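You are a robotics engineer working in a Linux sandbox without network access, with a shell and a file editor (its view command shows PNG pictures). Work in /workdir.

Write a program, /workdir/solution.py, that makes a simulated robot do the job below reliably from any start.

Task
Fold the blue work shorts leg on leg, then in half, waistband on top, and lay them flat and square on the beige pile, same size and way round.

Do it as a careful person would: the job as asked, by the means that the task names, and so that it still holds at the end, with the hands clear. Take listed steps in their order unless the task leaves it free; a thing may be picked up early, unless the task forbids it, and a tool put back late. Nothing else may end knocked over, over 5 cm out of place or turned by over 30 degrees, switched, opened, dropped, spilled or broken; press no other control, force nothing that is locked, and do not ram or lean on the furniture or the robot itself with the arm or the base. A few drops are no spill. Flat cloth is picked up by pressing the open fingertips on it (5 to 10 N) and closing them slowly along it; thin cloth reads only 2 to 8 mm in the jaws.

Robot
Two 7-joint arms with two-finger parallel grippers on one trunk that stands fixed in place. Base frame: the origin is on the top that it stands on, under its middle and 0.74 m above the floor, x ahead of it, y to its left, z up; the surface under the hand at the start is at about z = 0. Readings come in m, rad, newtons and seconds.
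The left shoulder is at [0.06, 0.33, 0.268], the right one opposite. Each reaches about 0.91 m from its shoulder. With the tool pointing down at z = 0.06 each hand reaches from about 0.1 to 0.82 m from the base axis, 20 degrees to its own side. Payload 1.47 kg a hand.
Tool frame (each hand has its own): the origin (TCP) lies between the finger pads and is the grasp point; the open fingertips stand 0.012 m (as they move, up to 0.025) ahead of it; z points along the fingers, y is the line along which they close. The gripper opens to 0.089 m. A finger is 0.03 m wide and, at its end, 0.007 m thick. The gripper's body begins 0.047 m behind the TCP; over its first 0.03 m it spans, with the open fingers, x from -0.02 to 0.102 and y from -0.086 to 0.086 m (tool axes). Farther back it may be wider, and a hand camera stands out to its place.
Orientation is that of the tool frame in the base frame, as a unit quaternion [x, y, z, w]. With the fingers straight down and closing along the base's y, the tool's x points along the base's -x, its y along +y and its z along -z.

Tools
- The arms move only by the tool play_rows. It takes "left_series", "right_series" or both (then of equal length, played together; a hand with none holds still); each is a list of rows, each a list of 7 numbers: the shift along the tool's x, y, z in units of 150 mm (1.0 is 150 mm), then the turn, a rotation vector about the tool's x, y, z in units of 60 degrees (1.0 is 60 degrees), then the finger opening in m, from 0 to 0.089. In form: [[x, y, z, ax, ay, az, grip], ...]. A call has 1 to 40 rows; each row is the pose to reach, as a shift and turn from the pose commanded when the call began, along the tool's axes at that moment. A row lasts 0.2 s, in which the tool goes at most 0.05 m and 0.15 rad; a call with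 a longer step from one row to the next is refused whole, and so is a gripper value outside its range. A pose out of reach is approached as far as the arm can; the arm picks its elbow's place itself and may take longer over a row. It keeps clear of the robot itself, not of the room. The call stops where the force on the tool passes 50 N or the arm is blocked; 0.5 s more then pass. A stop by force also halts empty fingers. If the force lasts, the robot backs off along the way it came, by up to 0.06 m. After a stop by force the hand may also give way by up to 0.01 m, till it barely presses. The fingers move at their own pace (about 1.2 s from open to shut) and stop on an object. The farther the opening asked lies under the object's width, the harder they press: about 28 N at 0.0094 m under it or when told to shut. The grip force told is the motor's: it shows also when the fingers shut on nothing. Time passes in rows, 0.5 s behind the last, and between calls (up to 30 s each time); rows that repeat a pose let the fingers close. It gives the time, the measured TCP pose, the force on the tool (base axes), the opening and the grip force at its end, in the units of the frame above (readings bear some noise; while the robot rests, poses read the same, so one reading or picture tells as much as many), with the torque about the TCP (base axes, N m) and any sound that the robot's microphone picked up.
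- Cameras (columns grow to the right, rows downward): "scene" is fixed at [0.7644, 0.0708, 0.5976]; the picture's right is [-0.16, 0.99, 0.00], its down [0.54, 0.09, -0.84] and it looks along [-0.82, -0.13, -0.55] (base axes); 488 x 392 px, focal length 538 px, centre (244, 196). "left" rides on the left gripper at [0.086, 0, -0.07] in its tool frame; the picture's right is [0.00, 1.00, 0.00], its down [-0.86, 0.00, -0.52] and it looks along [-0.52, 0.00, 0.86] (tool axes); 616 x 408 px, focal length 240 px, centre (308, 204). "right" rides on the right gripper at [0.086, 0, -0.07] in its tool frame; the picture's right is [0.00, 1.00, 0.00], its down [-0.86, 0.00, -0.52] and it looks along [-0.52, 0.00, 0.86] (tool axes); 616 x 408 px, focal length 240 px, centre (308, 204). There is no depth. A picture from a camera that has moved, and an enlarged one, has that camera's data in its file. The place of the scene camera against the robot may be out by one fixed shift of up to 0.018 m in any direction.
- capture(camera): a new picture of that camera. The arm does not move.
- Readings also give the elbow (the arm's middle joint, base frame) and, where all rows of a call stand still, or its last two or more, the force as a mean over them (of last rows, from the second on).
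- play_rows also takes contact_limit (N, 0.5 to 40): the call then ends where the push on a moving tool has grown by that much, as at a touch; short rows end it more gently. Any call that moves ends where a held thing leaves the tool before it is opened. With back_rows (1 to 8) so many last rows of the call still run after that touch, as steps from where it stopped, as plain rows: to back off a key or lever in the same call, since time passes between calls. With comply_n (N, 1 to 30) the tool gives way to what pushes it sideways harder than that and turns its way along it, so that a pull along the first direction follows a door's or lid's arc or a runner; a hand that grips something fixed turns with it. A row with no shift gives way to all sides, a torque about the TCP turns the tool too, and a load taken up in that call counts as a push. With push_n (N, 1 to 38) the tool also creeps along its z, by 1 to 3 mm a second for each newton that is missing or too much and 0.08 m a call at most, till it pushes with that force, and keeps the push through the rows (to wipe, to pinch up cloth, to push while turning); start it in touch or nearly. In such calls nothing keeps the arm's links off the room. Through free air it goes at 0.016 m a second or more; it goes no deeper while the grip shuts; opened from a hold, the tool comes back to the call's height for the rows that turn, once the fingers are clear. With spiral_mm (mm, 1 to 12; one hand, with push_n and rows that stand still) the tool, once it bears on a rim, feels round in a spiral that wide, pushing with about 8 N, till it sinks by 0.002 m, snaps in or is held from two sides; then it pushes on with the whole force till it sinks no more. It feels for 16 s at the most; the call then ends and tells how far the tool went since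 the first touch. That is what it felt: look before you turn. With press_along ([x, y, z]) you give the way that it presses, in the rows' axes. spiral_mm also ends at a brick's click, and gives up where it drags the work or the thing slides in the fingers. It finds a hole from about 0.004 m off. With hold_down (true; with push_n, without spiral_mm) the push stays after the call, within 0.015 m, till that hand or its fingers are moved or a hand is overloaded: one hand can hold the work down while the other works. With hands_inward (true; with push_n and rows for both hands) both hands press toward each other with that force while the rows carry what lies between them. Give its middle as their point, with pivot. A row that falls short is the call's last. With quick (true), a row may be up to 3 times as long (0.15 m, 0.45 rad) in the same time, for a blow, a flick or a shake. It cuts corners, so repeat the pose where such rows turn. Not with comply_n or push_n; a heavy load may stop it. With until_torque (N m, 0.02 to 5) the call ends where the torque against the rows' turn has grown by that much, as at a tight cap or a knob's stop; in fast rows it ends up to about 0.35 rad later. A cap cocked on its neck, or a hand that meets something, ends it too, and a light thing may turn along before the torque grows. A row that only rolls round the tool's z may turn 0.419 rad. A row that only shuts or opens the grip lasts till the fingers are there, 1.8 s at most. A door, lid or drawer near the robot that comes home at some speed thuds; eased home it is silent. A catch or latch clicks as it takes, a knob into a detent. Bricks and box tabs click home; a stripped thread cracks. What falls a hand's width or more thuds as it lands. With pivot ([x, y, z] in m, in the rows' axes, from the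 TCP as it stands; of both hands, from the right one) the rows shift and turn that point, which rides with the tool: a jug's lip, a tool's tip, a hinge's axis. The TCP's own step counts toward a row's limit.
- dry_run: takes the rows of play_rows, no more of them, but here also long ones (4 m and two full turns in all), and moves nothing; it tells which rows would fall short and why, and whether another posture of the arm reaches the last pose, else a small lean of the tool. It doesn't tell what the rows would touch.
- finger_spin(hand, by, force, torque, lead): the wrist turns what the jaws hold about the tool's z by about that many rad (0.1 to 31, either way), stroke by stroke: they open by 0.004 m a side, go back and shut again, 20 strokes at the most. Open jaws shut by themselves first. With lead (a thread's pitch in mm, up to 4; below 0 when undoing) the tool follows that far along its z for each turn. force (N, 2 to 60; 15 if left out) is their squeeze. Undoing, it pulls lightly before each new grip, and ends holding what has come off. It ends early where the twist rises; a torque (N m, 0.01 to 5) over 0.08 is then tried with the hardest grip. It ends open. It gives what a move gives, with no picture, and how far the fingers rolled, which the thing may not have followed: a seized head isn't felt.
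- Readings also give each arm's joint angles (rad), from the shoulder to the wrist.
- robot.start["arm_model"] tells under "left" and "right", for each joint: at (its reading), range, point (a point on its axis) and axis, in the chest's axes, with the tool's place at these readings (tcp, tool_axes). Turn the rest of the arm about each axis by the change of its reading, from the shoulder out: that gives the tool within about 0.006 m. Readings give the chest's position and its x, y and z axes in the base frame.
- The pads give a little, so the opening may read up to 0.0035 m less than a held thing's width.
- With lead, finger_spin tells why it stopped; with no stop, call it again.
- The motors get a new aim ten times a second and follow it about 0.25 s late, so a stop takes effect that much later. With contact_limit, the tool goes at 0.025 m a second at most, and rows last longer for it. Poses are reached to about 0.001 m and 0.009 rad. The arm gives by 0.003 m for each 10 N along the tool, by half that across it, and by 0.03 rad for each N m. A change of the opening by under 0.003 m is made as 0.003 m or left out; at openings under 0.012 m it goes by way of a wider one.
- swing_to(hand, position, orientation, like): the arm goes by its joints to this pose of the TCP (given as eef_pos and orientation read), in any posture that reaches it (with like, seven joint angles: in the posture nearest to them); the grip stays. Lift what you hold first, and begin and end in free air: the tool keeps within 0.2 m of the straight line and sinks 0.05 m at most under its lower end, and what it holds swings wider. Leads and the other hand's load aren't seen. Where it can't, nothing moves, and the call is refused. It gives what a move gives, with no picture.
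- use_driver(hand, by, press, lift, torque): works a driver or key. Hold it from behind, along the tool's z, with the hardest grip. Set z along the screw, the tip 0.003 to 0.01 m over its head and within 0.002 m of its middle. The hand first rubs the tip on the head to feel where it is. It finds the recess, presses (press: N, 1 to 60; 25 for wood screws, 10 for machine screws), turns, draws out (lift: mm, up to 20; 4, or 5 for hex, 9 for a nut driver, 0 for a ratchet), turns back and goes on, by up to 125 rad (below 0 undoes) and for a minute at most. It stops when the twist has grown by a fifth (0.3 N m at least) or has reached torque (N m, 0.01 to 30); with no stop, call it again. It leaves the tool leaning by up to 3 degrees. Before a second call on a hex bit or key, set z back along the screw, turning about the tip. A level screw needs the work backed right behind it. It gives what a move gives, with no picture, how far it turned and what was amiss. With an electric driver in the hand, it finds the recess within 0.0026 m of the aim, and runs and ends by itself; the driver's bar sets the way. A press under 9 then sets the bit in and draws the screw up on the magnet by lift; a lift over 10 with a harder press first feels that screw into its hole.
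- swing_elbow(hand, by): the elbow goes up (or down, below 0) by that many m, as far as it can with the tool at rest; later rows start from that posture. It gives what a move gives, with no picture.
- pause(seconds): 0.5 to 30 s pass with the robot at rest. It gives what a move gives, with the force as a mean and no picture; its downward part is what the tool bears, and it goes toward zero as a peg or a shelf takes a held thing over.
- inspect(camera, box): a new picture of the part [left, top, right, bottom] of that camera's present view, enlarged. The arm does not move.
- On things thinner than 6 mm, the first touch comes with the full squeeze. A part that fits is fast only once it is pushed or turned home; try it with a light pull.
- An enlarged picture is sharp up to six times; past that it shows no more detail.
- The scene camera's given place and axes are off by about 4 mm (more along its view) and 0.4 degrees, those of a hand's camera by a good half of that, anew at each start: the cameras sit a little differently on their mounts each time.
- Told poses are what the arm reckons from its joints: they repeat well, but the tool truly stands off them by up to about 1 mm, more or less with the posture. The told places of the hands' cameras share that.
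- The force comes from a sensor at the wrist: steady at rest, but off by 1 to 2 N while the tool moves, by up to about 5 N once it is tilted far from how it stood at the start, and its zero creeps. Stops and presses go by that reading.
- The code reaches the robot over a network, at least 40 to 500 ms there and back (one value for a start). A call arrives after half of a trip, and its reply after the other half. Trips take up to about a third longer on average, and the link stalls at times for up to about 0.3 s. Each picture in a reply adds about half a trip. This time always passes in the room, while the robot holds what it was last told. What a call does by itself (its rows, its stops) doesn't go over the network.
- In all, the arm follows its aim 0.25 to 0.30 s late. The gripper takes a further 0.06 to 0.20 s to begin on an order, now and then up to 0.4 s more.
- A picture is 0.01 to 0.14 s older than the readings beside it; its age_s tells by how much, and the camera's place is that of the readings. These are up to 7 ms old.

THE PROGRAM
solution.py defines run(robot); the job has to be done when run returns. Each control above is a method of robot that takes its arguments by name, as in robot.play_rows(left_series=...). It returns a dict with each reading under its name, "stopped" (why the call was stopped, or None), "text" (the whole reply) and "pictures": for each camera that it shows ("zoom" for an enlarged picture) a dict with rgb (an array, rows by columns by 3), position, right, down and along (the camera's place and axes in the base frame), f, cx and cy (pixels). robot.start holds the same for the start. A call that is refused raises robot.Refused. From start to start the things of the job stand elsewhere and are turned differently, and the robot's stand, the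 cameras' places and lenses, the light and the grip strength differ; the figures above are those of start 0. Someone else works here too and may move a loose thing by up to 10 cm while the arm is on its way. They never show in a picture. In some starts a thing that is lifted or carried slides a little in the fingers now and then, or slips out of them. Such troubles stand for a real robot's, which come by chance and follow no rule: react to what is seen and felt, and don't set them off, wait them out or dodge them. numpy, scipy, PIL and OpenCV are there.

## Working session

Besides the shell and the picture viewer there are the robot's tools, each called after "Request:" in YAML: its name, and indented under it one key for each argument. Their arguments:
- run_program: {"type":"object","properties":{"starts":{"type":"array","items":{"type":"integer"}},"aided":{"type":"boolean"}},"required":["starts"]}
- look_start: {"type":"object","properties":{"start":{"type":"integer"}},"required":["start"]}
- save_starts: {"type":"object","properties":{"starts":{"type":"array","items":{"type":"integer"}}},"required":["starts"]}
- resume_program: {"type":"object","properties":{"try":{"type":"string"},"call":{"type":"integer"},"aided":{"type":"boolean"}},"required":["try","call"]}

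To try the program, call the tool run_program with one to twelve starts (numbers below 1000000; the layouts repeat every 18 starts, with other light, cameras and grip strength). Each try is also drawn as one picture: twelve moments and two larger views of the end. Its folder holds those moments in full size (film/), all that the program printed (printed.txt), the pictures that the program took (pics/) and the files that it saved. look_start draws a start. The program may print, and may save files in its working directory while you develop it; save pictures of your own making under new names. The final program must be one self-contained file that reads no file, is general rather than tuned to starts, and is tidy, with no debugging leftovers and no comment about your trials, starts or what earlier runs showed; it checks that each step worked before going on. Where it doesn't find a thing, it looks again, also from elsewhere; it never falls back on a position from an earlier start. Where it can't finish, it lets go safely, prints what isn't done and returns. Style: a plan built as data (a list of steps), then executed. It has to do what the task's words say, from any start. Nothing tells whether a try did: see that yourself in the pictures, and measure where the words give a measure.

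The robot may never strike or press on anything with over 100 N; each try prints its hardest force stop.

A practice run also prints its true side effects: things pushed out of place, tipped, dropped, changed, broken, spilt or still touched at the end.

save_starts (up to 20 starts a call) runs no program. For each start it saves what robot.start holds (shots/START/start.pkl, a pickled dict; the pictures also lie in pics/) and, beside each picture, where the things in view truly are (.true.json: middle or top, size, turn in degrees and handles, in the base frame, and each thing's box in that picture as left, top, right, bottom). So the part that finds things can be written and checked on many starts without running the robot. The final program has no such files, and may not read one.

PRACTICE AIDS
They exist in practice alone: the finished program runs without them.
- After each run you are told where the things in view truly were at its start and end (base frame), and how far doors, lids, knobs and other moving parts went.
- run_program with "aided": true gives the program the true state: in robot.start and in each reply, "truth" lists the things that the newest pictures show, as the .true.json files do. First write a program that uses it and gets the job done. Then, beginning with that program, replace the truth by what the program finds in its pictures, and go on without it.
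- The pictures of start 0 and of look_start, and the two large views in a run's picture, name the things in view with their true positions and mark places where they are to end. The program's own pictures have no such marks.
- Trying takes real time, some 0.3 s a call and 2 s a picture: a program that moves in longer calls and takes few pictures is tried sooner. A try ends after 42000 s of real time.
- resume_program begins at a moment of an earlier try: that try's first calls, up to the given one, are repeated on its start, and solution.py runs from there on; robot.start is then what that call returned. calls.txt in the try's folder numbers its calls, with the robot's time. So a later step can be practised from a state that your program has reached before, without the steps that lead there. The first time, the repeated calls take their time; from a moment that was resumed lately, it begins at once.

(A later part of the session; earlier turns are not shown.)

```bash
cd /workdir; sed -n 420,620p dev/job.py; cat dev/exp.py; cat dev/mockrun.py; cat /tmp/clear.py; cat /tmp/p210.py; cat /tmp/tw.py; cat /tmp/strip.py; cat dev/tops.py; cat dev/zoom.py
```

```text
        spots = [((0.0, -0.17), [mover], 8, 8), ((0.0, 0.17), [mover], 6, 6), ((0.2, -0.26), [mover], 4, 4),
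                 ((0.4, 0.27), [mover], 0, 6), ((0.24, 0.0), [mover], 8, 8), ((0.24, 0.25), [OTHER[mover]], 12, 12)]
        frame = self.place(0.0 if self.pile.axis[0] > 0 else math.pi, 0.18, fill(FLAT) - (0.025, 0.0),
                           [((s, w * seams), *needs) for (s, w), *needs in spots])
        half, height = self.span() / 2 - 0.012, LENGTH + 0.07
        up, goal = {h: rig.shifted(h, [0.0, 0.0, 0.08]) for h in HANDS}, self.pair(frame, 0.2, half, height)
        via = {h: self.arm[h].pose([*(goal[h][:2] + up[h][:2]) / 2, 0.65 * height], (goal[h][5] + up[h][5]) / 2) for h in HANDS}
        self.move_pairs([up, via, goal], 0.25)
        half = self.stretch(frame, 0.2, half, height, 0.22)
        self.note("hang")
        self.lay(frame, half, LENGTH)
        self.release(HANDS, stroke=-0.04 * frame.axis)
        self.survey(frame.at((0.15, 0)))
        hips = self.find_hips()
        body = hips.at(fill(FLAT))
        covered = lookup(depth_map(self.mask), body[self.table.inside(body) > 0.02]) > -0.015
        self.note("covered", covered.mean(), self.edges(hips, 0.25))
        if covered.mean() < 0.965 - 0.015 * self.lays:
            raise Trouble("the legs do not lie flat")
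        self.shorts = Frame(hips.origin, hips.angle, self.pile.side)

    # ------------------------------------------------------------ folding
    def turn_over(self, point, way, end, end_way, stroke):
        """Pinches a corner at point and takes it over in an arc to end; the ways lead from the corner into the cloth."""
        rig, hand = self.rig, self.mover
        rig.make_room(hand, end)
        self.pinch({hand: self.closing(hand, point, way)})
        start = rig.where(hand)
        turn = wrap(2 * (heading(end_way) - heading(way))) / 2
        if abs(start[5] + turn - self.arm[hand].bearing(end)) > 2.2:
            turn -= math.copysign(math.pi, turn)
        radius = np.linalg.norm(end - start[:2]) / 2
        slack = -0.1 * self.shorts.local(end)[0] * self.shorts.axis
        path = []
        for share in np.linspace(0, 1, 9)[1:]:
            rise = math.sin(math.pi * share)
            over = start[:2] + (end - start[:2]) * (1 - math.cos(math.pi * share)) / 2 + rise * slack
            height = TIPS + 0.018 + 0.8 * radius * rise + share * self.floor(end - (stroke + 0.01) * end_way)
            path.append(self.arm[hand].pose([*over, height], start[5] + share * turn))
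        rig.move({hand: path}, 0.15, ease=True)
        self.check_hold()
        self.release([hand], stroke=-stroke * end_way)
        self.survey(self.shorts.at((0.15, 0)))

    def fold_legs(self):
        """Turns one half over like a page: first its end of the waistband, then its hem."""
        shorts, way = self.shorts, self.shorts.across
        start, end = (self.waist_corner(shorts, side) for side in (-1, 1))
        point = shorts.at(start + (0.016, 0.018))
        if self.reach(self.mover, point) < 0.25:
            # So near its shoulder the hand leans, and only fingers that close round the shoulder both touch the table.
            round_shoulder = left_of(toward(self.arm[self.mover].bearing(point)))
            way = round_shoulder * np.sign(round_shoulder @ way)
        mirrored = way - 2 * (way @ shorts.across) * shorts.across
        goal = shorts.at((start[0] + 0.014, min(-start[1], end[1], WAIST) - 0.018))
        self.turn_over(point, way, goal + 0.02 * mirrored, mirrored, 0.048)

        seam = shorts.at(trace(SEAM))
        along = min(shorts.local(seam[self.table.inside(seam) > 0.03])[:, 0].max(), 0.38)
        hem = SEAM[-1] + (0.0, (self.edges(shorts, along)[1] - np.interp(along, *SEAM.T)) * LENGTH / along)
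        lower_edge = shorts.at((FOLD, self.edges(shorts, FOLD - 0.01)[1]))
        points = GRID[self.mask]
        tip = points[np.argmin(shorts.local(points) @ [0.15, 1.0])]
        way, end_way = inward(self.mask, tip), -unit(shorts.axis + shorts.across)
        self.note("hem", shorts.local(tip), hem, shorts.local(lower_edge))
        self.turn_over(tip + 0.02 * way, way, shorts.at(hem - (0.032, 0.02)), end_way, 0.035)

        strip, misfit = fit_outline(self.mask, STRIP, (shorts.side,), shorts)
        self.note("strip", misfit, strip and (shorts.local(strip.origin), strip.angle - shorts.angle))
        self.folds += 1
        if misfit > 0.003 + 0.002 * self.folds:
            raise Trouble("the legs do not lie on each other")
        if abs(shorts.local(strip.at(STRIP)) - STRIP).max() > 0.025:
            self.shorts = strip
        self.lower_edge = lower_edge

    def fold_onto_pile(self):
        """Lifts the shorts at the line of the fold, so that both halves hang together, and lays them on the pile."""
        shorts, pile, line = self.shorts, self.pile, FOLD - 0.006
        crease, seam = self.edges(shorts, line)
        both_legs = min(seam, shorts.local(self.lower_edge)[1], 2 * crease + 0.545 - seam)
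        self.note("edges", crease, seam, shorts.local(self.lower_edge), both_legs)
        grips = np.array([crease + 0.02, both_legs - 0.032])
        here = handed(shorts.at((line, grips.mean())), shorts.angle)
        there = handed(pile.at((0.0, grips.mean() + 0.132 - (crease + seam) / 2)), pile.angle)
        half = np.ptp(grips) / 2

        def twist(hand):
            return max(abs(wrap(heading(SIDE[hand] * f.across) - self.arm[hand].bearing(f.at((along, SIDE[hand] * half)))))
                       for f, along in ((here, 0.0), (there, 0.0), (there, line)))

        # The cameras would meet between the hands, so the hand that can do it more easily turns its camera outward.
        spots = {h: self.closing(h, here.at((0.0, s * half)), here.axis) for h, s in SIDE.items()}
        turned = min(HANDS, key=twist)
        spots[turned] = spots[turned][0], heading(SIDE[turned] * here.across)
        self.pinch(spots, 0.075, 0.011, 9)
        self.keep_turns()
        top = PILE_TOP + TIPS
        self.move_pairs([self.pair(here, 0.0, half, top + line + 0.04)], 0.15)
        self.note("hang", self.tension(here))
        self.move_pairs([self.pair(there, -0.035, half, top + line + 0.03)], 0.15)
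        self.note("there", self.tension(there))
        way = ((0.01, line - 0.03), (FOLD - 0.07, 0.06), (FOLD - 0.03, 0.018))
        self.move_pairs([self.pair(there, along, half, top + height) for along, height in way], 0.12)
        self.release(HANDS)

    def check_result(self):
        """Compares the outline of the folded shorts with the place and the outline of the pile."""
        self.survey(self.spot)
        mask = cloth_mask(self.pictures[self.near], self.tone[self.near], self.table, PILE_TOP + 0.012)
        misfit = fit_outline(mask, FOLDED, (self.pile.side,), self.pile)[1]
        self.note("fit", misfit, area(mask), area(self.beige))
        if misfit > 0.012 or area(self.beige) > 0.012:
            raise Trouble("the shorts do not lie folded on the pile")
        edges = np.percentile(self.pile.local(GRID[mask]), [0.2, 99.8], axis=0) - [(0.0, 0.0), (0.27, 0.3)]
        self.note("result", edges.T.ravel())
        if abs(edges).max() > 0.02:
            raise Trouble(f"an edge of the shorts is {100 * abs(edges).max():.1f} cm off the pile's")

    # ------------------------------------------------------------ after trouble
    def recover(self):
        """Gets from any state to one from which a step of the plan can begin, and gives that step."""
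        self.rig.duck()
        if self.pile is None:
            return Job.look_round
        kept = {h for h in self.held if self.rig.read(h, "width") > 0.001}
        if len(kept) == 2:
            kept = {max(HANDS, key=lambda h: self.rig.where(h)[2] - 0.1 * (h == self.near))}
        if len(kept) < 2:
            self.release(set(HANDS) - kept, OPEN)
        if kept:
            self.hoist(*kept)
            return Job.hang_by_hems
        self.find_shorts()
        with suppress(Trouble):
            hips = self.find_hips()
            for side in (-1, 1):
                self.waist_corner(hips, side)
            if self.lays < 3:
                return Job.lay_by_waist
        return Job.hang_by_hems

    def let_go(self):
        """Lowers what is held over the free part of the table, opens the hands and lifts them."""
        with suppress(Trouble, self.rig.robot.Refused):
            if self.held:
                self.rig.move({h: [self.arm[h].pose([*self.spot + (0.0, 0.15 * SIDE[h]), 0.15])] for h in self.held}, 0.2)
        with suppress(Trouble, self.rig.robot.Refused):
            self.release(HANDS, OPEN)
            self.rig.move({h: [np.r_[(p := self.rig.where(h))[:2], max(p[2], 0.25), p[3:]]] for h in HANDS}, 0.2)


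PLAN = [
    ("find the pile and the shorts", Job.look_round),
    ("unfold the shorts in the air", Job.hang_by_hems),
    ("spread them with the waistband flat", Job.spread_by_hems),
    ("lay them flat by the waistband", Job.lay_by_waist),
    ("fold leg on leg", Job.fold_legs),
    ("fold them in half and lay them on the pile", Job.fold_onto_pile),
    ("check that they lie square on the pile", Job.check_result),
]


def run(robot):
    job, actions = Job(robot), [action for _, action in PLAN]
    step, troubles, troubled = 0, 0, False
    while step < len(PLAN):
        try:
            if troubled:
                job.note("==", "recover")
                step, troubled = actions.index(job.recover()), False
            print(f"{job.rig.reading['t']:.0f} s: {PLAN[step][0]}")
            job.note("==", actions[step].__name__)
            actions[step](job)
            step += 1
        except (Trouble, robot.Refused) as trouble:
            print(f"trouble: {trouble}")
            job.note("TROUBLE", trouble)
            troubles, troubled = troubles + (5 if "blocked" in str(trouble) else 1), True
            if troubles > MOST_TROUBLES or job.rig.reading["t"] > MOST_SECONDS:
                job.let_go()
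                print("Not done: " + "; ".join(name for name, _ in PLAN[step:]))
                return
    print("Done: the shorts lie folded on the pile.")
import job as J
from job import *
from dbg import *
import glob, time
RESUME = None
exec(open("/workdir/dev/variants.py").read())
TAGS = dict(look_round="round", hang_by_hems="hang", spread_by_hems="wide", lay_by_waist="waist", fold_legs="legs", fold_onto_pile="pile", check_result="pile", recover="recover")
def note(self, *a):
    spy = self.rig.robot
    if a[0] == "==": spy.tag = TAGS.get(a[1], a[1])
    spy.log(*a)
    if a[0] == "hang": self.rig.picture("scene")
    if a[0] == "survey" and getattr(spy, "n", None):
        d = {k: v for k, v in self.__dict__.items() if k not in ("rig", "arm", "pictures")}
        d["rig"] = {k: v for k, v in self.rig.__dict__.items() if k != "robot"}
        pickle.dump(d, open(f"state{spy.n:03d}.pk", "wb"))
Job.note = note
def load(spy, run, call):
    d = pickle.load(open(f"/workdir/runs/{run}/state{call:03d}.pk", "rb"))
    job, rig = Job.__new__(Job), Rig.__new__(Rig)
    rig.__dict__.update(d.pop("rig")); rig.robot = spy
    job.__dict__.update(loose_corner=None); job.__dict__.update(d); job.rig, job.arm = rig, rig.arm
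    spy.n, spy.last = call, rig.reading
    return job
def run(robot, dry=False):
    if dry != "mock" and "t" not in robot.start: robot.start["t"] = 0
    spy = robot if dry == "mock" else Spy(robot)
    J.MOST_SECONDS = LIMIT; t0 = time.time()
    try:
        for f in sorted(glob.glob(f"/workdir/dev/queue/{START}_*.py")) if dry != "mock" else ():
            try: os.rename(f, f + ".done")
            except OSError: continue
            text = open(f + ".done").read(); spy.log("trial", f, time.ctime(), "\n" + text)
            exec(text, dict(globals(), spy=spy)); break
        else: J.run(spy)
    except Exception: spy.log(traceback.format_exc()); print(traceback.format_exc())
    spy.log("end", time.ctime(), time.time() - t0, spy.truth)
"""runs exp.py on the kinematic stand-in, with ideal outcomes"""
import sys, glob, json, pickle
sys.path.insert(0, "/workdir/dev"); sys.path.insert(0, "/tmp")
import exp, job as J
from exp import *
from kin import Mock
from t2 import report
TABLES = {0: (0.29, -0.175, 0), 1: (0.25, 0.11, 0), 16: (0.25, 0.11, 0), 2: (0.265, 0.115, -45), 14: (0.265, 0.115, -45), 7: (0.2, -0.13, 0), 11: (0.2, -0.13, 0), 4: (0.25, 0.015, 0), 5: (0.25, 0.015, 0), 10: (0.25, 0.015, 0)}
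def setup(layout):
    m = Mock(layout); m.last = {"t": 0}; m.truth = None
    m.log = lambda *a: (print("   ", *a) if a[0] in ("round", "place", "TROUBLE") or "Traceback" in str(a[0]) else None)
    th = [t for f in glob.glob(f"/workdir/shots/{layout if layout != 12 else 3}/pics/*.true.json") for t in json.load(open(f))["things"]]
    pile = [t for t in th if "beige" in t["name"] and t["centre"][2] > 0.02][0]; heap = [t for t in th if "blue" in t["name"]][0]
    x, y, a = TABLES.get(layout, (0.25, -0.085, 0))
    J.table_tone = lambda p: (0, 150)
    J.find_table = lambda *k: Box([x, y], toward(math.radians(a)), [0.7, 1.1])
    table = J.find_table()
    Rig.picture = lambda s, c: None
    def paint(P):
        im = np.zeros(GRID.shape[:2], np.uint8); cv2.fillPoly(im, [((P - GRID[0, 0]) / CELL)[:, ::-1].astype(np.int32)], 1); return (im > 0) & (table.inside(GRID) > 0.004)
    ang = math.radians(pile["yaw"] - 90); PF = Frame(Frame(pile["centre"][:2], ang).at((-0.135, -0.154)), ang)
    J.pile_mask = lambda *k: paint(PF.at(FOLDED)) & (m.tag != "pile")
    state = {"n": 0}
    place = Job.__dict__.get("place0") or Job.place; Job.place0 = place
    def pl(s, *k): state["frame"] = place(s, *k); state["job"] = s; return state["frame"]
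    Job.place = pl
    def shape():
        t = m.tag
        if t in ("round", "recover"): return np.array(heap["centre"][:2]) + [[0.1, 0.1], [0.1, -0.1], [-0.1, -0.1], [-0.1, 0.1]]
        f = state["frame"]
        if t == "wide": return f.at(np.r_[[0.36, 0] - SEAM[:6] * [1, -1], [(0, 0.32), (0.07, 0), (0, -0.32)], [0.36, 0] - SEAM[5::-1]])
        if t == "waist": return f.at(FLAT - [0.018, 0])
        if t == "pile": return PF.at(FOLDED)
        f = state["job"].shorts; state["n"] += 1
        if state["n"] == 1: return f.at(np.r_[FLAT[:9], [(0.44, -0.1), (0.25, -0.25), (0.12, 0.0), (0, 0)]])
        return f.at(np.r_[FLAT[:9], [(0, 0)]])
    J.cloth_mask = lambda *k: paint(shape())
    def find_tip(s, hand, height):
        top = s.rig.where(OTHER[hand]); axis = top[:2]; tip = np.r_[axis + [0.04, 0.04], top[2] - (0.66 if state.setdefault("tips", []).append(1) or len(state["tips"]) > int(__import__("os").environ.get("N", 1)) else 0.55)]
        for shift in (0.19, -0.06): s.rig.move({hand: [s.side_pose(hand, [axis[0] + shift, axis[1] + 0.25 * SIDE[hand], height], 1.25)]}, 0.4)
        s.rig.move({hand: [s.side_pose(hand, [tip[0], axis[1] + 0.25 * SIDE[hand], tip[2] + 0.02], 1.4), s.side_pose(hand, tip + [0.0, 0.14 * SIDE[hand], 0.0])]}, 0.3)
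        return tip
    Job.find_tip = find_tip
    Job.tension = lambda s, f: 3.0 * (s.span() > (0.63 if m.tag == "wide" else 0.34))
    return m
def detail(m):
    import os
    h = os.environ.get("H")
    if not h: return
    arm = Arm(m.start, h); last = None
    for tag, t, q, err in m.trace[::int(os.environ.get("S", 3))]:
        if h not in err or tag not in os.environ.get("T", tag): continue
        tcp, tool, P, A = arm.forward(q[h]); L = arm.links(q[h]); hi = L[L[:, 2] > 0.535]
        print(f"{tag} {t:5.1f} tcp{np.round(tcp,2)} el{np.round(P[3],2)} wr{np.round(P[4],2)} y{(hi[:,1]*SIDE[h]).max() if len(hi) else 0:5.2f} sw{arm.swivel(q[h]):5.2f} q{np.round(q[h],1)} e{err[h][0]:.3f}")
if __name__ == "__main__":
    for layout in map(int, sys.argv[1:]):
        print("LAYOUT", layout); m = setup(layout); exp.START = layout + 18; exp.run(m, "mock"); report(m); detail(m); print(getattr(m, "swings", []))
import sys,os; sys.path.insert(0,'/workdir/dev')
import mockrun as M
from mockrun import *
import io, contextlib
for layout in map(int,sys.argv[1:]):
    m=M.setup(layout); exp.START=layout+18; m.log=lambda *a: print(*a) if a[0]=="TROUBLE" or "Traceback" in str(a[0]) else None
    keep={}
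    init=Job.__init__
    def ini(s,r,init=init): init(s,r); keep['job']=s
    Job.__init__=ini
    buf=io.StringIO()
    with contextlib.redirect_stdout(buf): exp.run(m,"mock")
    Job.__init__=init
    job=keep['job']; out={}
    for i,(tag,t,q,err) in enumerate(m.trace):
        for h in err:
            a=job.arm[h]; L,H=a.links(q[h]); r=a.room(np.r_[L,H]).min(); pole=np.linalg.norm(L[:,:2]-MAST,axis=1).min()
            o=out.setdefault((tag,h),[9,9,0,-9,0]); 
            if r<o[0]: o[0]=r; o[4]=t
            o[1]=min(o[1],pole); o[2]=max(o[2],err[h][0]); o[3]=max(o[3],q[h][1])
    print('LAYOUT',layout,job.rig.tucked,'t',round(m.t),[l for l in buf.getvalue().split('\n') if ' s: ' not in l and l], 'swings',len(getattr(m,'swings',[])))
    for h in HANDS: print('  ',h[0],' | '.join(f"{k[0]} r{min(v[0],0.999):.3f}@{v[4]:.0f} p{v[1]:.2f} e{v[2]:.3f} q{v[3]:.1f}" for k,v in out.items() if k[1]==h))
    if os.environ.get("W"):
        a0,b0=eval(os.environ["W"]); h=os.environ.get("H","left"); a=job.arm[h]
        for tag,t,q,err in m.trace:
            if a0<=t<=b0 and h in err:
                tcp,tool,P,X=a.forward(q[h]); L,H=a.links(q[h]); R=a.room(np.r_[L,H])
                print(tag,'%.1f'%t,'tcp',tcp.round(2),'el',P[3].round(2),'wr',P[4].round(2),'room %.3f'%R.min(),R.argmin(),'pole %.2f'%np.linalg.norm(L[:,:2]-MAST,axis=1).min(),'sw %.2f'%a.swivel(q[h]),q[h].round(1))
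        print(getattr(m,"swings",[]))
import sys,glob,pickle; sys.path.insert(0,'/workdir/dev')
from job import *
fs=sorted(glob.glob('/workdir/runs/019_start210/s*.pkl'))[:6]; rows=[]
for a,b in zip(fs[::2],fs[1::2]):
    P={f.split('_')[-2]:pickle.load(open(f,'rb')) for f in (a,b)}; tone={h:table_tone(p) for h,p in P.items()}; T=find_table(P,tone)
    print(tone,T.middle,T.size,T.axis)
    m=pile_mask(P['left'],tone['left'],T); f,mis=fit_outline(m,FOLDED,(1.,-1.)); print(area(m),mis,f and (f.origin,f.angle))
    rows.append(np.hstack([P['left']['rgb'],P['right']['rgb']]))
cv2.imwrite('/tmp/m.png',np.vstack(rows)[...,::-1])
import sys,glob,pickle,re; sys.path.insert(0,'/workdir/dev')
from job import *
np.set_printoptions(precision=3,suppress=True,linewidth=200)
st=pickle.load(open('/workdir/shots/169/start.pkl','rb')); A={h[0]:Arm(st,h) for h in HANDS}
for f in sorted(glob.glob('/workdir/runs/01[689]*/log.txt')):
    L=open(f).read().split('\n'); ang=None
    for i,l in enumerate(L):
        m=re.search(r'\] hips .*float64\(([^)]*)\)',l)
        if m: ang=float(m[1])
        if '== fold_legs' in l:
            j=next(k for k in range(i,len(L)) if '] pinch' in L[k])
            out=[]
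            seq=[x for x in L[i:j] if '  . play' in x][-1:]+[x for x in L[j:j+12] if '  . play' in x][:3]
            for x in seq:
                m=re.search(r' ([lr]) p\[([^\]]*)\] F\S+ \S+ \S+ w(\S+) q\[([^\]]*)\]',x); a=A[m[1]].forward(np.array(m[4].split(),float)); p=as_pose(a[0],a[1],0)
                out.append(f"p{p[:3]} lean{math.degrees(np.linalg.norm(p[3:5])):3.0f} yaw{math.degrees(wrap(p[5]-ang)):5.0f} w{1000*float(m[3]):.1f}")
            hem=[x for x in L[j:] if '] hem' in x]
            print(f[14:26],' | '.join(out[:2]),hem[0].split('hem')[1][:17] if hem else '')
import sys,glob,pickle; sys.path.insert(0,'/workdir/dev')
from job import *
np.set_printoptions(precision=3,suppress=True,linewidth=200)
ims=[]
for run in sys.argv[1:]:
    d='/workdir/runs/'+run
    S=[(int(f[-6:-3]),pickle.load(open(f,'rb'))) for f in sorted(glob.glob(d+'/state*.pk'))]
    free=S[0][1]['free']
    allp=[f for f in sorted(glob.glob(d+'/s*.pkl')) if '_'+free+'_' in f]
    for i,f0 in enumerate(allp[:-2]):
      if not(f0.endswith('_waist.pkl') and allp[i+1].endswith('_legs.pkl') and allp[i+2].endswith('_legs.pkl')): continue
      n=int(allp[i+1].split('/')[-1][1:4]); F=[s for k,s in S if k>=n][0]['shorts']
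      for f in allp[i:i+3]:
        p=pickle.load(open(f,'rb')); N=400; r=0.64/N
        u=0.54-r*np.arange(N); w=0.32-r*np.arange(N); W=F.at(np.stack(np.meshgrid(u,w,indexing='ij'),-1))
        px=project(p,np.dstack([W,np.full(W.shape[:2],0.008)])).astype(np.float32)
        im=cv2.remap(np.asarray(p['rgb']),px,None,cv2.INTER_CUBIC); im=np.clip(im*(210/np.percentile(im[...,2],90)),0,255).astype(np.uint8)
        pix=lambda q:(([0.54,0.32]-np.array(q))/r)[...,::-1].astype(np.int32)
        cv2.polylines(im,[pix(FLAT)],True,(255,0,0),1); cv2.polylines(im,[pix([(0,0),(0.3,0)])],True,(255,0,0),1)
        B=[t for t in p.get('truth') or [] if 'blue' in t['name']]
        if B:
            L=F.local(np.array(B[0]['own_corners']+[B[0]['neck']])); print(f[14:],L.round(3).tolist(),B[0]['top_z'])
            for c,n in zip(L,'HHWWN'): cv2.circle(im,tuple(map(int,pix(c))),2,(255,255,0),-1)
        cv2.putText(im,f[14:-4],(4,14),0,0.45,(255,0,0),1); ims.append(im)
n=len(ims)//3; im=np.hstack([np.vstack(ims[3*i:3*i+3]) for i in range(n)])[...,::-1]
if n>5: im=cv2.resize(im,None,fx=5/n,fy=5/n,interpolation=cv2.INTER_AREA)
cv2.imwrite('/tmp/m.png',im)
import sys, glob, os
sys.path.insert(0, "/workdir/dev")
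from base import *
# usage: tops.py run pattern [res] [starts]: top views (one row a start) with true corners marked
res = float(sys.argv[3]) if len(sys.argv) > 3 else 0.0025
X, Y = (0.0, 0.72), eval(os.environ.get("YR", "(-0.55, 0.4)"))
rows = []
for d in sorted(glob.glob(f"/workdir/runs/{sys.argv[1]}*"), key=lambda d: int(d.split("start")[-1].split("_")[0])):
    if len(sys.argv) > 4 and d.split("start")[-1] not in sys.argv[4].split(","): continue
    row = []
    for f in sorted(sum((glob.glob(f"{d}/s*{p}*.pkl") for p in sys.argv[2].split(",")), [])):
        p = pickle.load(open(f, "rb"))
        if "scene" in f or (os.environ.get("FREE") and p["position"][2] < 0.6): continue
        im = np.clip(ortho(p, 0.01, X, Y, res) * 1.3, 0, 255).astype(np.uint8)
        for t in p.get("truth") or []:
            if "blue" in t["name"]:
                for c, n in zip(t["own_corners"] + [t["neck"]], ["H", "H", "W", "W", "N"]):
                    q = (int((Y[1] - c[1]) / res), int((X[1] - c[0]) / res))
                    cv2.circle(im, q, 2, (255, 0, 0), -1); cv2.putText(im, n, (q[0] + 3, q[1]), 0, 0.4, (255, 255, 0), 1)
        cv2.putText(im, d.split("start")[-1] + " " + os.path.basename(f)[:-4], (4, 16), 0, 0.5, (255, 0, 0), 2)
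        row.append(im)
    if row: rows.append(row)
cols = int(os.environ.get("COLS", 0))
if cols:
    al = sum(rows, []); rows = [al[i:i + cols] for i in range(0, len(al), cols)]
n = max(map(len, rows))
save("/tmp/m.png", np.vstack([np.hstack(r + [0 * r[0]] * (n - len(r))) for r in rows]))
import sys,glob,pickle,json; sys.path.insert(0,'/workdir/dev')
from see import *
# usage: zoom.py height half cols file... : top views about the cloth, in the pile's true frame when it lies on the pile
z,half,cols=float(sys.argv[1]),float(sys.argv[2]),int(sys.argv[3]); ims=[]; N=int(min(650,1950/cols))
for f in sum((sorted(glob.glob('/workdir/runs/'+g+'*.pkl')) for g in sys.argv[4:]),[]):
    p=pickle.load(open(f,'rb')); d=f.rsplit('/',1)[0]
    truth=list(p.get('truth') or [])
    for g in sorted(glob.glob(d+'/s*.pkl'))[::-1]:
        if any('beige' in t['name'] for t in truth) and any('blue' in t['name'] for t in truth): break
        if g<=f or z>0.02: truth+=pickle.load(open(g,'rb')).get('truth') or []
    P=[t for t in truth if 'beige' in t['name'] and t['centre'][2]>0.02]; B=[t for t in truth if 'blue' in t['name']]
    if z>0.02 and not P: P=[t for g in glob.glob(f"/workdir/shots/{int(d.split('start')[1].split('_')[0])%18}/pics/*.true.json") for t in json.load(open(g))['things'] if 'beige' in t['name'] and t['centre'][2]>0.02]
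    if z>0.02: F=Frame(P[0]['centre'][:2],math.radians(P[0]['yaw']-90))
    elif B: F=Frame(B[0]['centre'][:2],0.0)
    else:
        W=colours(p)[0]; m=largest(from_above(p,W,z)<-0.45); F=Frame(GRID[m].mean(0),0.0)
    r=2*half/N; u=half-r*np.arange(N); W=F.at(np.stack(np.meshgrid(u,u,indexing='ij'),-1))
    px=project(p,np.dstack([W,np.full(W.shape[:2],z)])).astype(np.float32)
    im=cv2.remap(np.asarray(p['rgb']),px,None,cv2.INTER_CUBIC); im=np.clip(im*(210/np.percentile(im[...,2],90)),0,255).astype(np.uint8)
    pix=lambda q:((half-F.local(np.array(q)))/r)[...,::-1].astype(np.int32)
    if z>0.02: cv2.polylines(im,[pix(F.at(np.array([[1,1],[1,-1],[-1,-1],[-1,1]])*[0.139,0.1585]))],True,(255,0,0),1)
    if B:
        for c,n in zip(B[0]['own_corners']+[B[0]['neck']],'HHWWN'): cv2.circle(im,tuple(map(int,pix(c))),2,(255,0,0),-1); cv2.putText(im,n,tuple(map(int,pix(c))),0,0.5,(255,255,0),1)
        if z>0.02: cv2.polylines(im,[pix(B[0]['corners'])],True,(0,255,0),1); print(f,'corners',np.round(F.local(np.array(B[0]['corners'])),3).tolist(),'top',B[0]['top_z'],'open',B[0]['lies_open'],[k for k in B[0]])
    cv2.putText(im,f.split('runs/')[1][:-4],(4,16),0,0.5,(255,0,0),2); ims.append(im)
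ims+=[0*ims[0]]*(-len(ims)%cols)
cv2.imwrite('/tmp/m.png',np.vstack([np.hstack(ims[i:i+cols]) for i in range(0,len(ims),cols)])[...,::-1])
```

```bash
cd /workdir; for d in runs/019_*; do echo $d; grep -E "\] (==|corner|hem|strip|edges|covered|TROUBLE|result|fit|place|hips|span)" $d/log.txt | cut -c1-170; ls $d | grep pile.pkl; done
```

```text
runs/019_start187
[0 t0.0] == look_round
[7 t14.3] == hang_by_hems
[23 t46.7] span 0.5102553674386973
[36 t68.5] span 0.6401529348522899
[36 t68.5] == spread_by_hems
[36 t68.5] place 0.7000000000000002 [ 0.145 -0.315] 0.0
[53 t98.9] hips 0.0028859031684175373 (array([ 0.468, -0.325]), np.float64(3.10362456992706))
[53 t98.9] == lay_by_waist
[53 t98.9] hips 0.0028859031684175373 (array([ 0.468, -0.325]), np.float64(3.10362456992706))
[53 t98.9] corner [0.005 0.184]
[53 t98.9] corner [ 0.009 -0.186]
[57 t110.8] place 0.4954215962893088 [ 0.205 -0.285] 0.0
[73 t140.7] hips 0.003466256944128303 (array([ 0.158, -0.282]), np.float64(-0.010270032034074728))
[73 t140.7] covered 1.0 [-0.258  0.255]
[73 t140.7] == fold_legs
[73 t140.7] corner [ 0.009 -0.178]
[73 t140.7] corner [0.02  0.187]
[83 t160.0] hem [ 0.182 -0.243] [0.465 0.285] [0.267 0.25 ]
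[95 t189.4] strip 0.006330101146480496 (array([-0.013,  0.027]), np.float64(-0.1503881815041752))
[95 t189.4] TROUBLE the legs do not lie on each other
[95 t189.4] == recover
[98 t191.5] hips 0.020486682013492127 (array([ 0.337, -0.048]), np.float64(-1.3526379235084995))
[98 t191.5] == hang_by_hems
[115 t228.0] span 0.4769531423525795
[128 t249.3] span 0.6213113470716595
[128 t249.3] == spread_by_hems
[128 t249.3] place 0.7000000000000002 [ 0.145 -0.315] 0.0
[143 t277.6] hips 0.006499886897605689 (array([ 0.471, -0.329]), np.float64(3.0468312042680363))
[143 t277.6] == lay_by_waist
[143 t277.6] hips 0.006499886897605689 (array([ 0.471, -0.329]), np.float64(3.0468312042680363))
[143 t277.6] corner [0.005 0.174]
[143 t277.6] corner [ 0.004 -0.177]
[147 t292.2] place 0.4954215962893088 [ 0.205 -0.285] 0.0
[163 t325.3] hips 0.003705141456869085 (array([ 0.157, -0.288]), np.float64(0.0006951332309657055))
[163 t325.3] covered 1.0 [-0.257  0.258]
[163 t325.3] == fold_legs
[163 t325.3] corner [ 0.015 -0.187]
[163 t325.3] corner [0.013 0.178]
[173 t350.4] hem [ 0.162 -0.2  ] [0.465 0.281] [0.267 0.255]
[185 t375.3] strip 0.003536493648793798 (array([-0.018,  0.048]), np.float64(-0.13627499653083897))
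[185 t375.3] == fold_onto_pile
[185 t375.3] edges 0.00765233762579826 0.26960852062184393 [0.254 0.244] 0.2437459236455194
[199 t407.6] == check_result
[204 t415.3] fit 0.00561789728262153 0.07415625 0.002725
[204 t415.3] result [-0.003  0.001 -0.005 -0.002]
s193_scene_pile.pkl
s203_right_pile.pkl
s204_left_pile.pkl
runs/019_start191
[0 t0.0] == look_round
[7 t16.1] == hang_by_hems
[25 t49.5] span 0.48777262120787396
[38 t75.2] span 0.6344492493493865
[38 t75.2] == spread_by_hems
[38 t75.2] place 0.6811029795312277 [ 0.145 -0.315] 0.0
[55 t102.7] hips 0.0023424130796233004 (array([ 0.459, -0.311]), np.float64(3.1302644048271944))
[55 t102.7] == lay_by_waist
[55 t102.7] hips 0.0023424130796233004 (array([ 0.459, -0.311]), np.float64(3.1302644048271944))
[55 t102.7] corner [0.004 0.178]
[55 t102.7] corner [ 0.002 -0.179]
[59 t113.4] place 0.49524155727032615 [ 0.205 -0.285] 0.0
[75 t144.8] hips 0.0029213284383899276 (array([ 0.158, -0.285]), np.float64(-0.020507592439008793))
[75 t144.8] covered 1.0 [-0.257  0.255]
[75 t144.8] == fold_legs
[75 t144.8] corner [ 0.006 -0.177]
[75 t144.8] corner [0.016 0.183]
[85 t164.2] hem [ 0.167 -0.244] [0.465 0.289] [0.267 0.253]
[97 t194.5] strip 0.004747180502942495 (array([-0.009,  0.011]), np.float64(-0.0648757160070943))
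[97 t194.5] == fold_onto_pile
[97 t194.5] edges 0.020306617254010218 0.26054682640837745 [0.267 0.253] 0.2531655448687063
[108 t222.3] == check_result
[113 t227.9] fit 0.005518544759668171 0.0702875 0.0
[113 t227.9] result [-0.015  0.002 -0.001 -0.021]
[113 t227.9] TROUBLE an edge of the shorts is 2.1 cm off the pile's
[113 t227.9] == recover
[116 t230.1] hips 0.05479388996114166 (array([0.212, 0.236]), np.float64(-0.6480610383660554))
[116 t230.1] == hang_by_hems
[134 t266.2] span 0.5583609047918738
[147 t292.4] span 0.653529088870572
[147 t292.4] == spread_by_hems
[147 t292.4] place 0.6836926310071846 [ 0.145 -0.315] 0.0
[163 t320.0] hips 0.00881438638395744 (array([ 0.456, -0.358]), np.float64(3.027544473723127))
[163 t320.0] == lay_by_waist
[163 t320.0] hips 0.00881438638395744 (array([ 0.456, -0.358]), np.float64(3.027544473723127))
[163 t320.0] corner [0.008 0.178]
[163 t320.0] corner [ 0.009 -0.147]
[167 t331.0] place 0.49524155727032615 [ 0.205 -0.285] 0.0
[186 t367.0] hips 0.004359675347899282 (array([ 0.138, -0.274]), np.float64(-0.14081598010414886))
[186 t367.0] covered 1.0 [-0.252  0.253]
[186 t367.0] == fold_legs
[186 t367.0] corner [ 0.009 -0.174]
[186 t367.0] corner [0.018 0.19 ]
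[195 t382.7] hem [ 0.368 -0.303] [0.465 0.282] [0.267 0.248]
[207 t408.8] strip 0.009832400034334282 (array([ 0.024, -0.02 ]), np.float64(0.06665561726019043))
[207 t408.8] TROUBLE the legs do not lie on each other
s103_scene_pile.pkl
s112_right_pile.pkl
s113_left_pile.pkl
runs/019_start207
[0 t0.0] == look_round
[7 t15.9] == hang_by_hems
[24 t48.7] span 0.503381018712466
[37 t75.8] span 0.6556580663730144
[37 t75.8] == spread_by_hems
[37 t75.8] place 0.6850607839727432 [ 0.145 -0.3  ] 0.0
[52 t105.3] hips 0.0020701934150647136 (array([ 0.485, -0.278]), np.float64(-3.0777228387629005))
[52 t105.3] == lay_by_waist
[52 t105.3] hips 0.0020701934150647136 (array([ 0.485, -0.278]), np.float64(-3.0777228387629005))
[52 t105.3] corner [0.006 0.184]
[52 t105.3] corner [ 0.007 -0.182]
[56 t122.1] place 0.5844506169551871 [ 0.22 -0.3 ] 0.0
[73 t156.3] hips 0.0019842061919719614 (array([ 0.182, -0.295]), np.float64(-0.045384222891157844))
[73 t156.3] covered 1.0 [-0.259  0.262]
[73 t156.3] == fold_legs
[73 t156.3] corner [ 0.004 -0.18 ]
[73 t156.3] corner [0.015 0.186]
[83 t178.7] hem [ 0.177 -0.25 ] [0.465 0.301] [0.267 0.257]
[95 t207.2] strip 0.005546380194696712 (array([-0.012,  0.018]), np.float64(-0.09713187913150989))
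[95 t207.2] TROUBLE the legs do not lie on each other
[95 t207.2] == recover
[98 t210.1] hips 0.016410518509157025 (array([ 0.367, -0.062]), np.float64(-1.3484604939813352))
[98 t210.1] == hang_by_hems
[114 t246.0] span 0.5445359859550147
[127 t273.9] span 0.6219411386940086
[127 t273.9] == spread_by_hems
[127 t273.9] place 0.6850607839727432 [ 0.145 -0.3  ] 0.0
[143 t305.3] hips 0.020369539198698453 (array([ 0.376, -0.3  ]), np.float64(-2.6951448107292704))
[143 t305.3] TROUBLE the waistband does not lie flat
runs/019_start208
[0 t0.0] == look_round
[8 t16.8] == hang_by_hems
[24 t48.1] span 0.5156410088423923
[37 t74.5] span 0.6504117311365163
[37 t74.5] == spread_by_hems
[37 t74.5] place 0.6699228803374172 [ 0.145 -0.21 ] 0.0
[49 t101.0] hips 0.0070022619455361035 (array([ 0.469, -0.245]), np.float64(-3.1309017786794557))
[49 t101.0] == lay_by_waist
[49 t101.0] hips 0.0070022619455361035 (array([ 0.469, -0.245]), np.float64(-3.1309017786794557))
[49 t101.0] corner [0.01  0.182]
[49 t101.0] corner [ 0.009 -0.19 ]
[53 t116.5] place 0.5061827956989248 [ 0.28 -0.21] 0.0
[70 t146.3] hips 0.002629794350624728 (array([ 0.231, -0.212]), np.float64(-0.01102012004130426))
[70 t146.3] covered 1.0 [-0.256  0.26 ]
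[70 t146.3] == fold_legs
[70 t146.3] corner [ 0.006 -0.186]
[70 t146.3] corner [0.019 0.187]
[80 t167.7] hem [ 0.224 -0.238] [0.465 0.295] [0.267 0.257]
[92 t198.9] strip 0.0026184229999237957 (array([-0.008,  0.003]), np.float64(-0.03859532375618446))
[92 t198.9] == fold_onto_pile
[92 t198.9] edges 0.0021279437619047053 0.25978293707215555 [0.267 0.257] 0.2572548503883904
[101 t227.0] == check_result
[106 t233.2] fit 0.003865830596295354 0.0722125 0.0
[106 t233.2] result [-0.004 -0.     0.004  0.005]
s097_scene_pile.pkl
s105_right_pile.pkl
s106_left_pile.pkl
runs/019_start210
[0 t0.0] == look_round
[15 t23.6] TROUBLE the beige pile is not in view
[15 t23.6] == recover
[15 t23.6] == look_round
[27 t36.6] TROUBLE the beige pile is not in view
[27 t36.6] == recover
[27 t36.6] == look_round
[39 t49.6] TROUBLE the beige pile is not in view
[39 t49.6] == recover
[39 t49.6] == look_round
[51 t62.4] TROUBLE the beige pile is not in view
[51 t62.4] == recover
[51 t62.4] == look_round
[63 t75.2] TROUBLE the beige pile is not in view
[63 t75.2] == recover
[63 t75.2] == look_round
[75 t88.5] TROUBLE the beige pile is not in view
[75 t88.5] == recover
[75 t88.5] == look_round
[87 t101.2] TROUBLE the beige pile is not in view
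[87 t101.2] == recover
[87 t101.2] == look_round
[99 t114.0] TROUBLE the beige pile is not in view
[99 t114.0] == recover
[99 t114.0] == look_round
[111 t126.8] TROUBLE the beige pile is not in view
[111 t126.8] == recover
[111 t126.8] == look_round
[123 t139.5] TROUBLE the beige pile is not in view
[123 t139.5] == recover
[123 t139.5] == look_round
[135 t152.2] TROUBLE the beige pile is not in view
[135 t152.2] == recover
[135 t152.2] == look_round
[147 t165.1] TROUBLE the beige pile is not in view
[147 t165.1] == recover
[147 t165.1] == look_round
[159 t178.4] TROUBLE the beige pile is not in view
[159 t178.4] == recover
[159 t178.4] == look_round
[171 t190.9] TROUBLE the beige pile is not in view
[171 t190.9] == recover
[171 t190.9] == look_round
[183 t203.6] TROUBLE the beige pile is not in view
runs/019_start211
[0 t0.0] == look_round
[7 t15.5] == hang_by_hems
[23 t47.2] span 0.49177591441631224
[36 t70.0] span 0.6451624524102437
[36 t70.0] == spread_by_hems
[36 t70.0] place 0.6582608695652014 [ 0.145 -0.3  ] 0.0
[50 t96.7] hips 0.021459054796698126 (array([ 0.267, -0.449]), np.float64(2.6250838447177705))
[50 t96.7] TROUBLE the waistband does not lie flat
[50 t96.7] == recover
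[53 t98.6] hips 0.020831889351456214 (array([ 0.267, -0.452]), np.float64(2.6136381507505533))
[53 t98.6] == hang_by_hems
[69 t132.7] span 0.6519053535598555
[69 t132.7] == spread_by_hems
[69 t132.7] place 0.6582608695652014 [ 0.145 -0.3  ] 0.0
[84 t158.4] hips 0.02727552431819909 (array([ 0.346, -0.537]), np.float64(2.0934030269337107))
[84 t158.4] TROUBLE the waistband does not lie flat
[84 t158.4] == recover
[87 t160.6] hips 0.027215634260785528 (array([ 0.347, -0.537]), np.float64(2.093941728427138))
[87 t160.6] == hang_by_hems
[103 t196.1] span 0.6523835758202378
[103 t196.1] == spread_by_hems
[103 t196.1] place 0.6582608695652014 [ 0.145 -0.3  ] 0.0
[117 t222.9] hips 0.0019164596233324563 (array([ 0.48 , -0.319]), np.float64(3.064789589394243))
[117 t222.9] == lay_by_waist
[117 t222.9] hips 0.0019164596233324563 (array([ 0.48 , -0.319]), np.float64(3.064789589394243))
[117 t222.9] corner [-0.001  0.182]
[117 t222.9] corner [ 0.001 -0.184]
[123 t236.6] place 0.5744381607863209 [ 0.205 -0.285] 0.0
[138 t265.4] hips 0.0017452942507931637 (array([ 0.164, -0.281]), np.float64(-0.03168587722319405))
[138 t265.4] covered 1.0 [-0.264  0.262]
[138 t265.4] == fold_legs
[138 t265.4] corner [ 0.004 -0.184]
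[138 t265.4] corner [0.005 0.183]
[148 t285.9] hem [ 0.129 -0.243] [0.465 0.298] [0.267 0.261]
[160 t311.4] strip 0.002671827845324741 (array([-0.015,  0.015]), np.float64(-0.02974347269447808))
[160 t311.4] == fold_onto_pile
[160 t311.4] edges 0.006985346502572525 0.27660739619915437 [0.267 0.261] 0.26113298477681335
[174 t341.1] == check_result
[179 t348.6] fit 0.005961605897375779 0.0736 0.0
[179 t348.6] result [-0.014 -0.001 -0.001 -0.011]
s168_scene_pile.pkl
s178_right_pile.pkl
s179_left_pile.pkl
```

```bash
cd /workdir; FREE=1 YR="(-0.7,0.55)" COLS=5 python3 dev/tops.py 019 "t_wide,t_waist,t_recover" 0.0032 207,211
```

```text
(no output)
```

View /tmp/m.png

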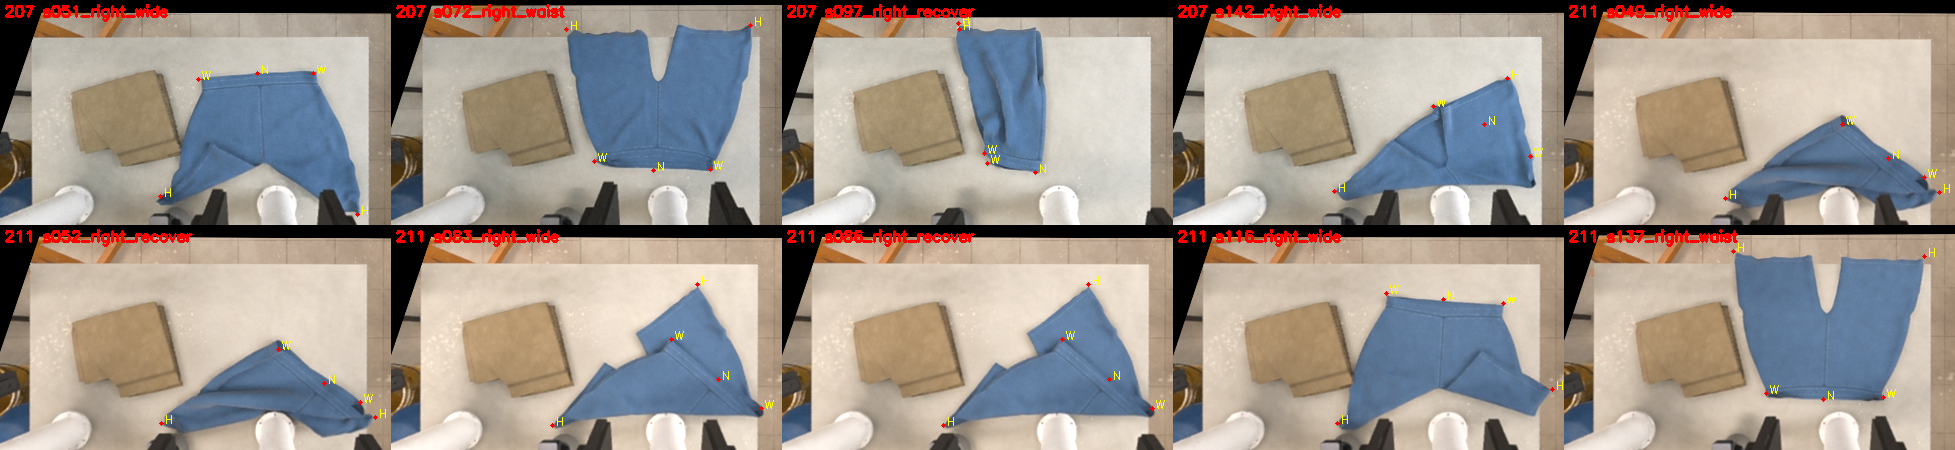

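```bash
cd /workdir; python3 dev/zoom.py 0.045 0.22 4 019_start187/s204 019_start191/s113 019_start208/s106 019_start211/s179 | cut -c1-200; cp /tmp/m.png /tmp/m1.png; python3 /tmp/strip.py 019_start187 019_start207 019_start208 019_start211 | cut -c1-200
```

```text
/workdir/runs/019_start187/s204_left_pile.pkl corners [[0.128, -0.15], [0.133, 0.127], [-0.069, 0.12], [-0.139, -0.146]] top 0.069 open 0.31 ['name', 'centre', 'corners', 'top_z', 'own_corners', 'lies
/workdir/runs/019_start191/s113_left_pile.pkl corners [[0.136, 0.098], [-0.08, 0.12], [-0.151, -0.136], [0.109, -0.154]] top 0.077 open 0.3 ['name', 'centre', 'corners', 'top_z', 'own_corners', 'lies_
/workdir/runs/019_start208/s106_left_pile.pkl corners [[0.123, 0.124], [-0.063, 0.16], [-0.139, -0.14], [0.124, -0.147]] top 0.075 open 0.3 ['name', 'centre', 'corners', 'top_z', 'own_corners', 'lies_
/workdir/runs/019_start211/s179_left_pile.pkl corners [[0.122, -0.158], [0.129, 0.126], [-0.073, 0.122], [-0.152, -0.138]] top 0.065 open 0.32 ['name', 'centre', 'corners', 'top_z', 'own_corners', 'li
019_start187/s072_right_waist.pkl [[0.419, -0.285], [0.404, 0.287], [0.023, 0.193], [0.018, -0.183], [-0.003, 0.0]] 0.022
019_start187/s082_right_legs.pkl [[0.187, -0.246], [0.405, 0.28], [0.017, 0.191], [0.071, 0.207], [-0.004, 0.049]] 0.047
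019_start187/s094_right_legs.pkl [[0.429, 0.279], [0.403, 0.28], [0.017, 0.191], [0.08, 0.214], [-0.004, 0.051]] 0.052
019_start187/s162_right_waist.pkl [[0.422, 0.277], [0.418, -0.271], [0.023, -0.191], [0.026, 0.182], [0.001, 0.002]] 0.035
019_start187/s172_right_legs.pkl [[0.425, 0.264], [0.157, -0.193], [0.03, 0.214], [0.002, 0.203], [-0.001, 0.103]] 0.067
019_start187/s184_right_legs.pkl [[0.409, 0.268], [0.43, 0.287], [0.037, 0.24], [0.005, 0.203], [0.005, 0.101]] 0.036
019_start207/s072_right_waist.pkl [[0.47, -0.285], [0.432, 0.302], [0.014, 0.196], [0.005, -0.177], [-0.006, 0.005]] 0.018
019_start207/s082_right_legs.pkl [[0.175, -0.249], [0.435, 0.296], [0.008, 0.186], [0.041, 0.183], [-0.016, 0.033]] 0.05
019_start207/s094_right_legs.pkl [[0.449, 0.3], [0.432, 0.297], [0.008, 0.186], [0.039, 0.2], [-0.015, 0.033]] 0.049
019_start208/s069_right_waist.pkl [[0.389, -0.277], [0.38, 0.307], [0.027, 0.192], [0.015, -0.18], [-0.0, 0.002]] 0.028
019_start208/s079_right_legs.pkl [[0.23, -0.241], [0.38, 0.301], [0.003, 0.185], [0.023, 0.187], [-0.007, 0.017]] 0.039
019_start208/s091_right_legs.pkl [[0.415, 0.262], [0.377, 0.306], [0.004, 0.184], [0.026, 0.194], [-0.003, 0.013]] 0.03
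019_start211/s137_right_waist.pkl [[0.462, 0.304], [0.465, -0.309], [0.009, -0.192], [0.011, 0.184], [-0.001, -0.0]] 0.029
019_start211/s147_right_legs.pkl [[0.458, 0.295], [0.133, -0.251], [0.033, 0.161], [-0.007, 0.183], [-0.012, 0.034]] 0.052
019_start211/s159_right_legs.pkl [[0.455, 0.298], [0.445, 0.284], [0.027, 0.203], [-0.006, 0.184], [-0.013, 0.035]] 0.036
```

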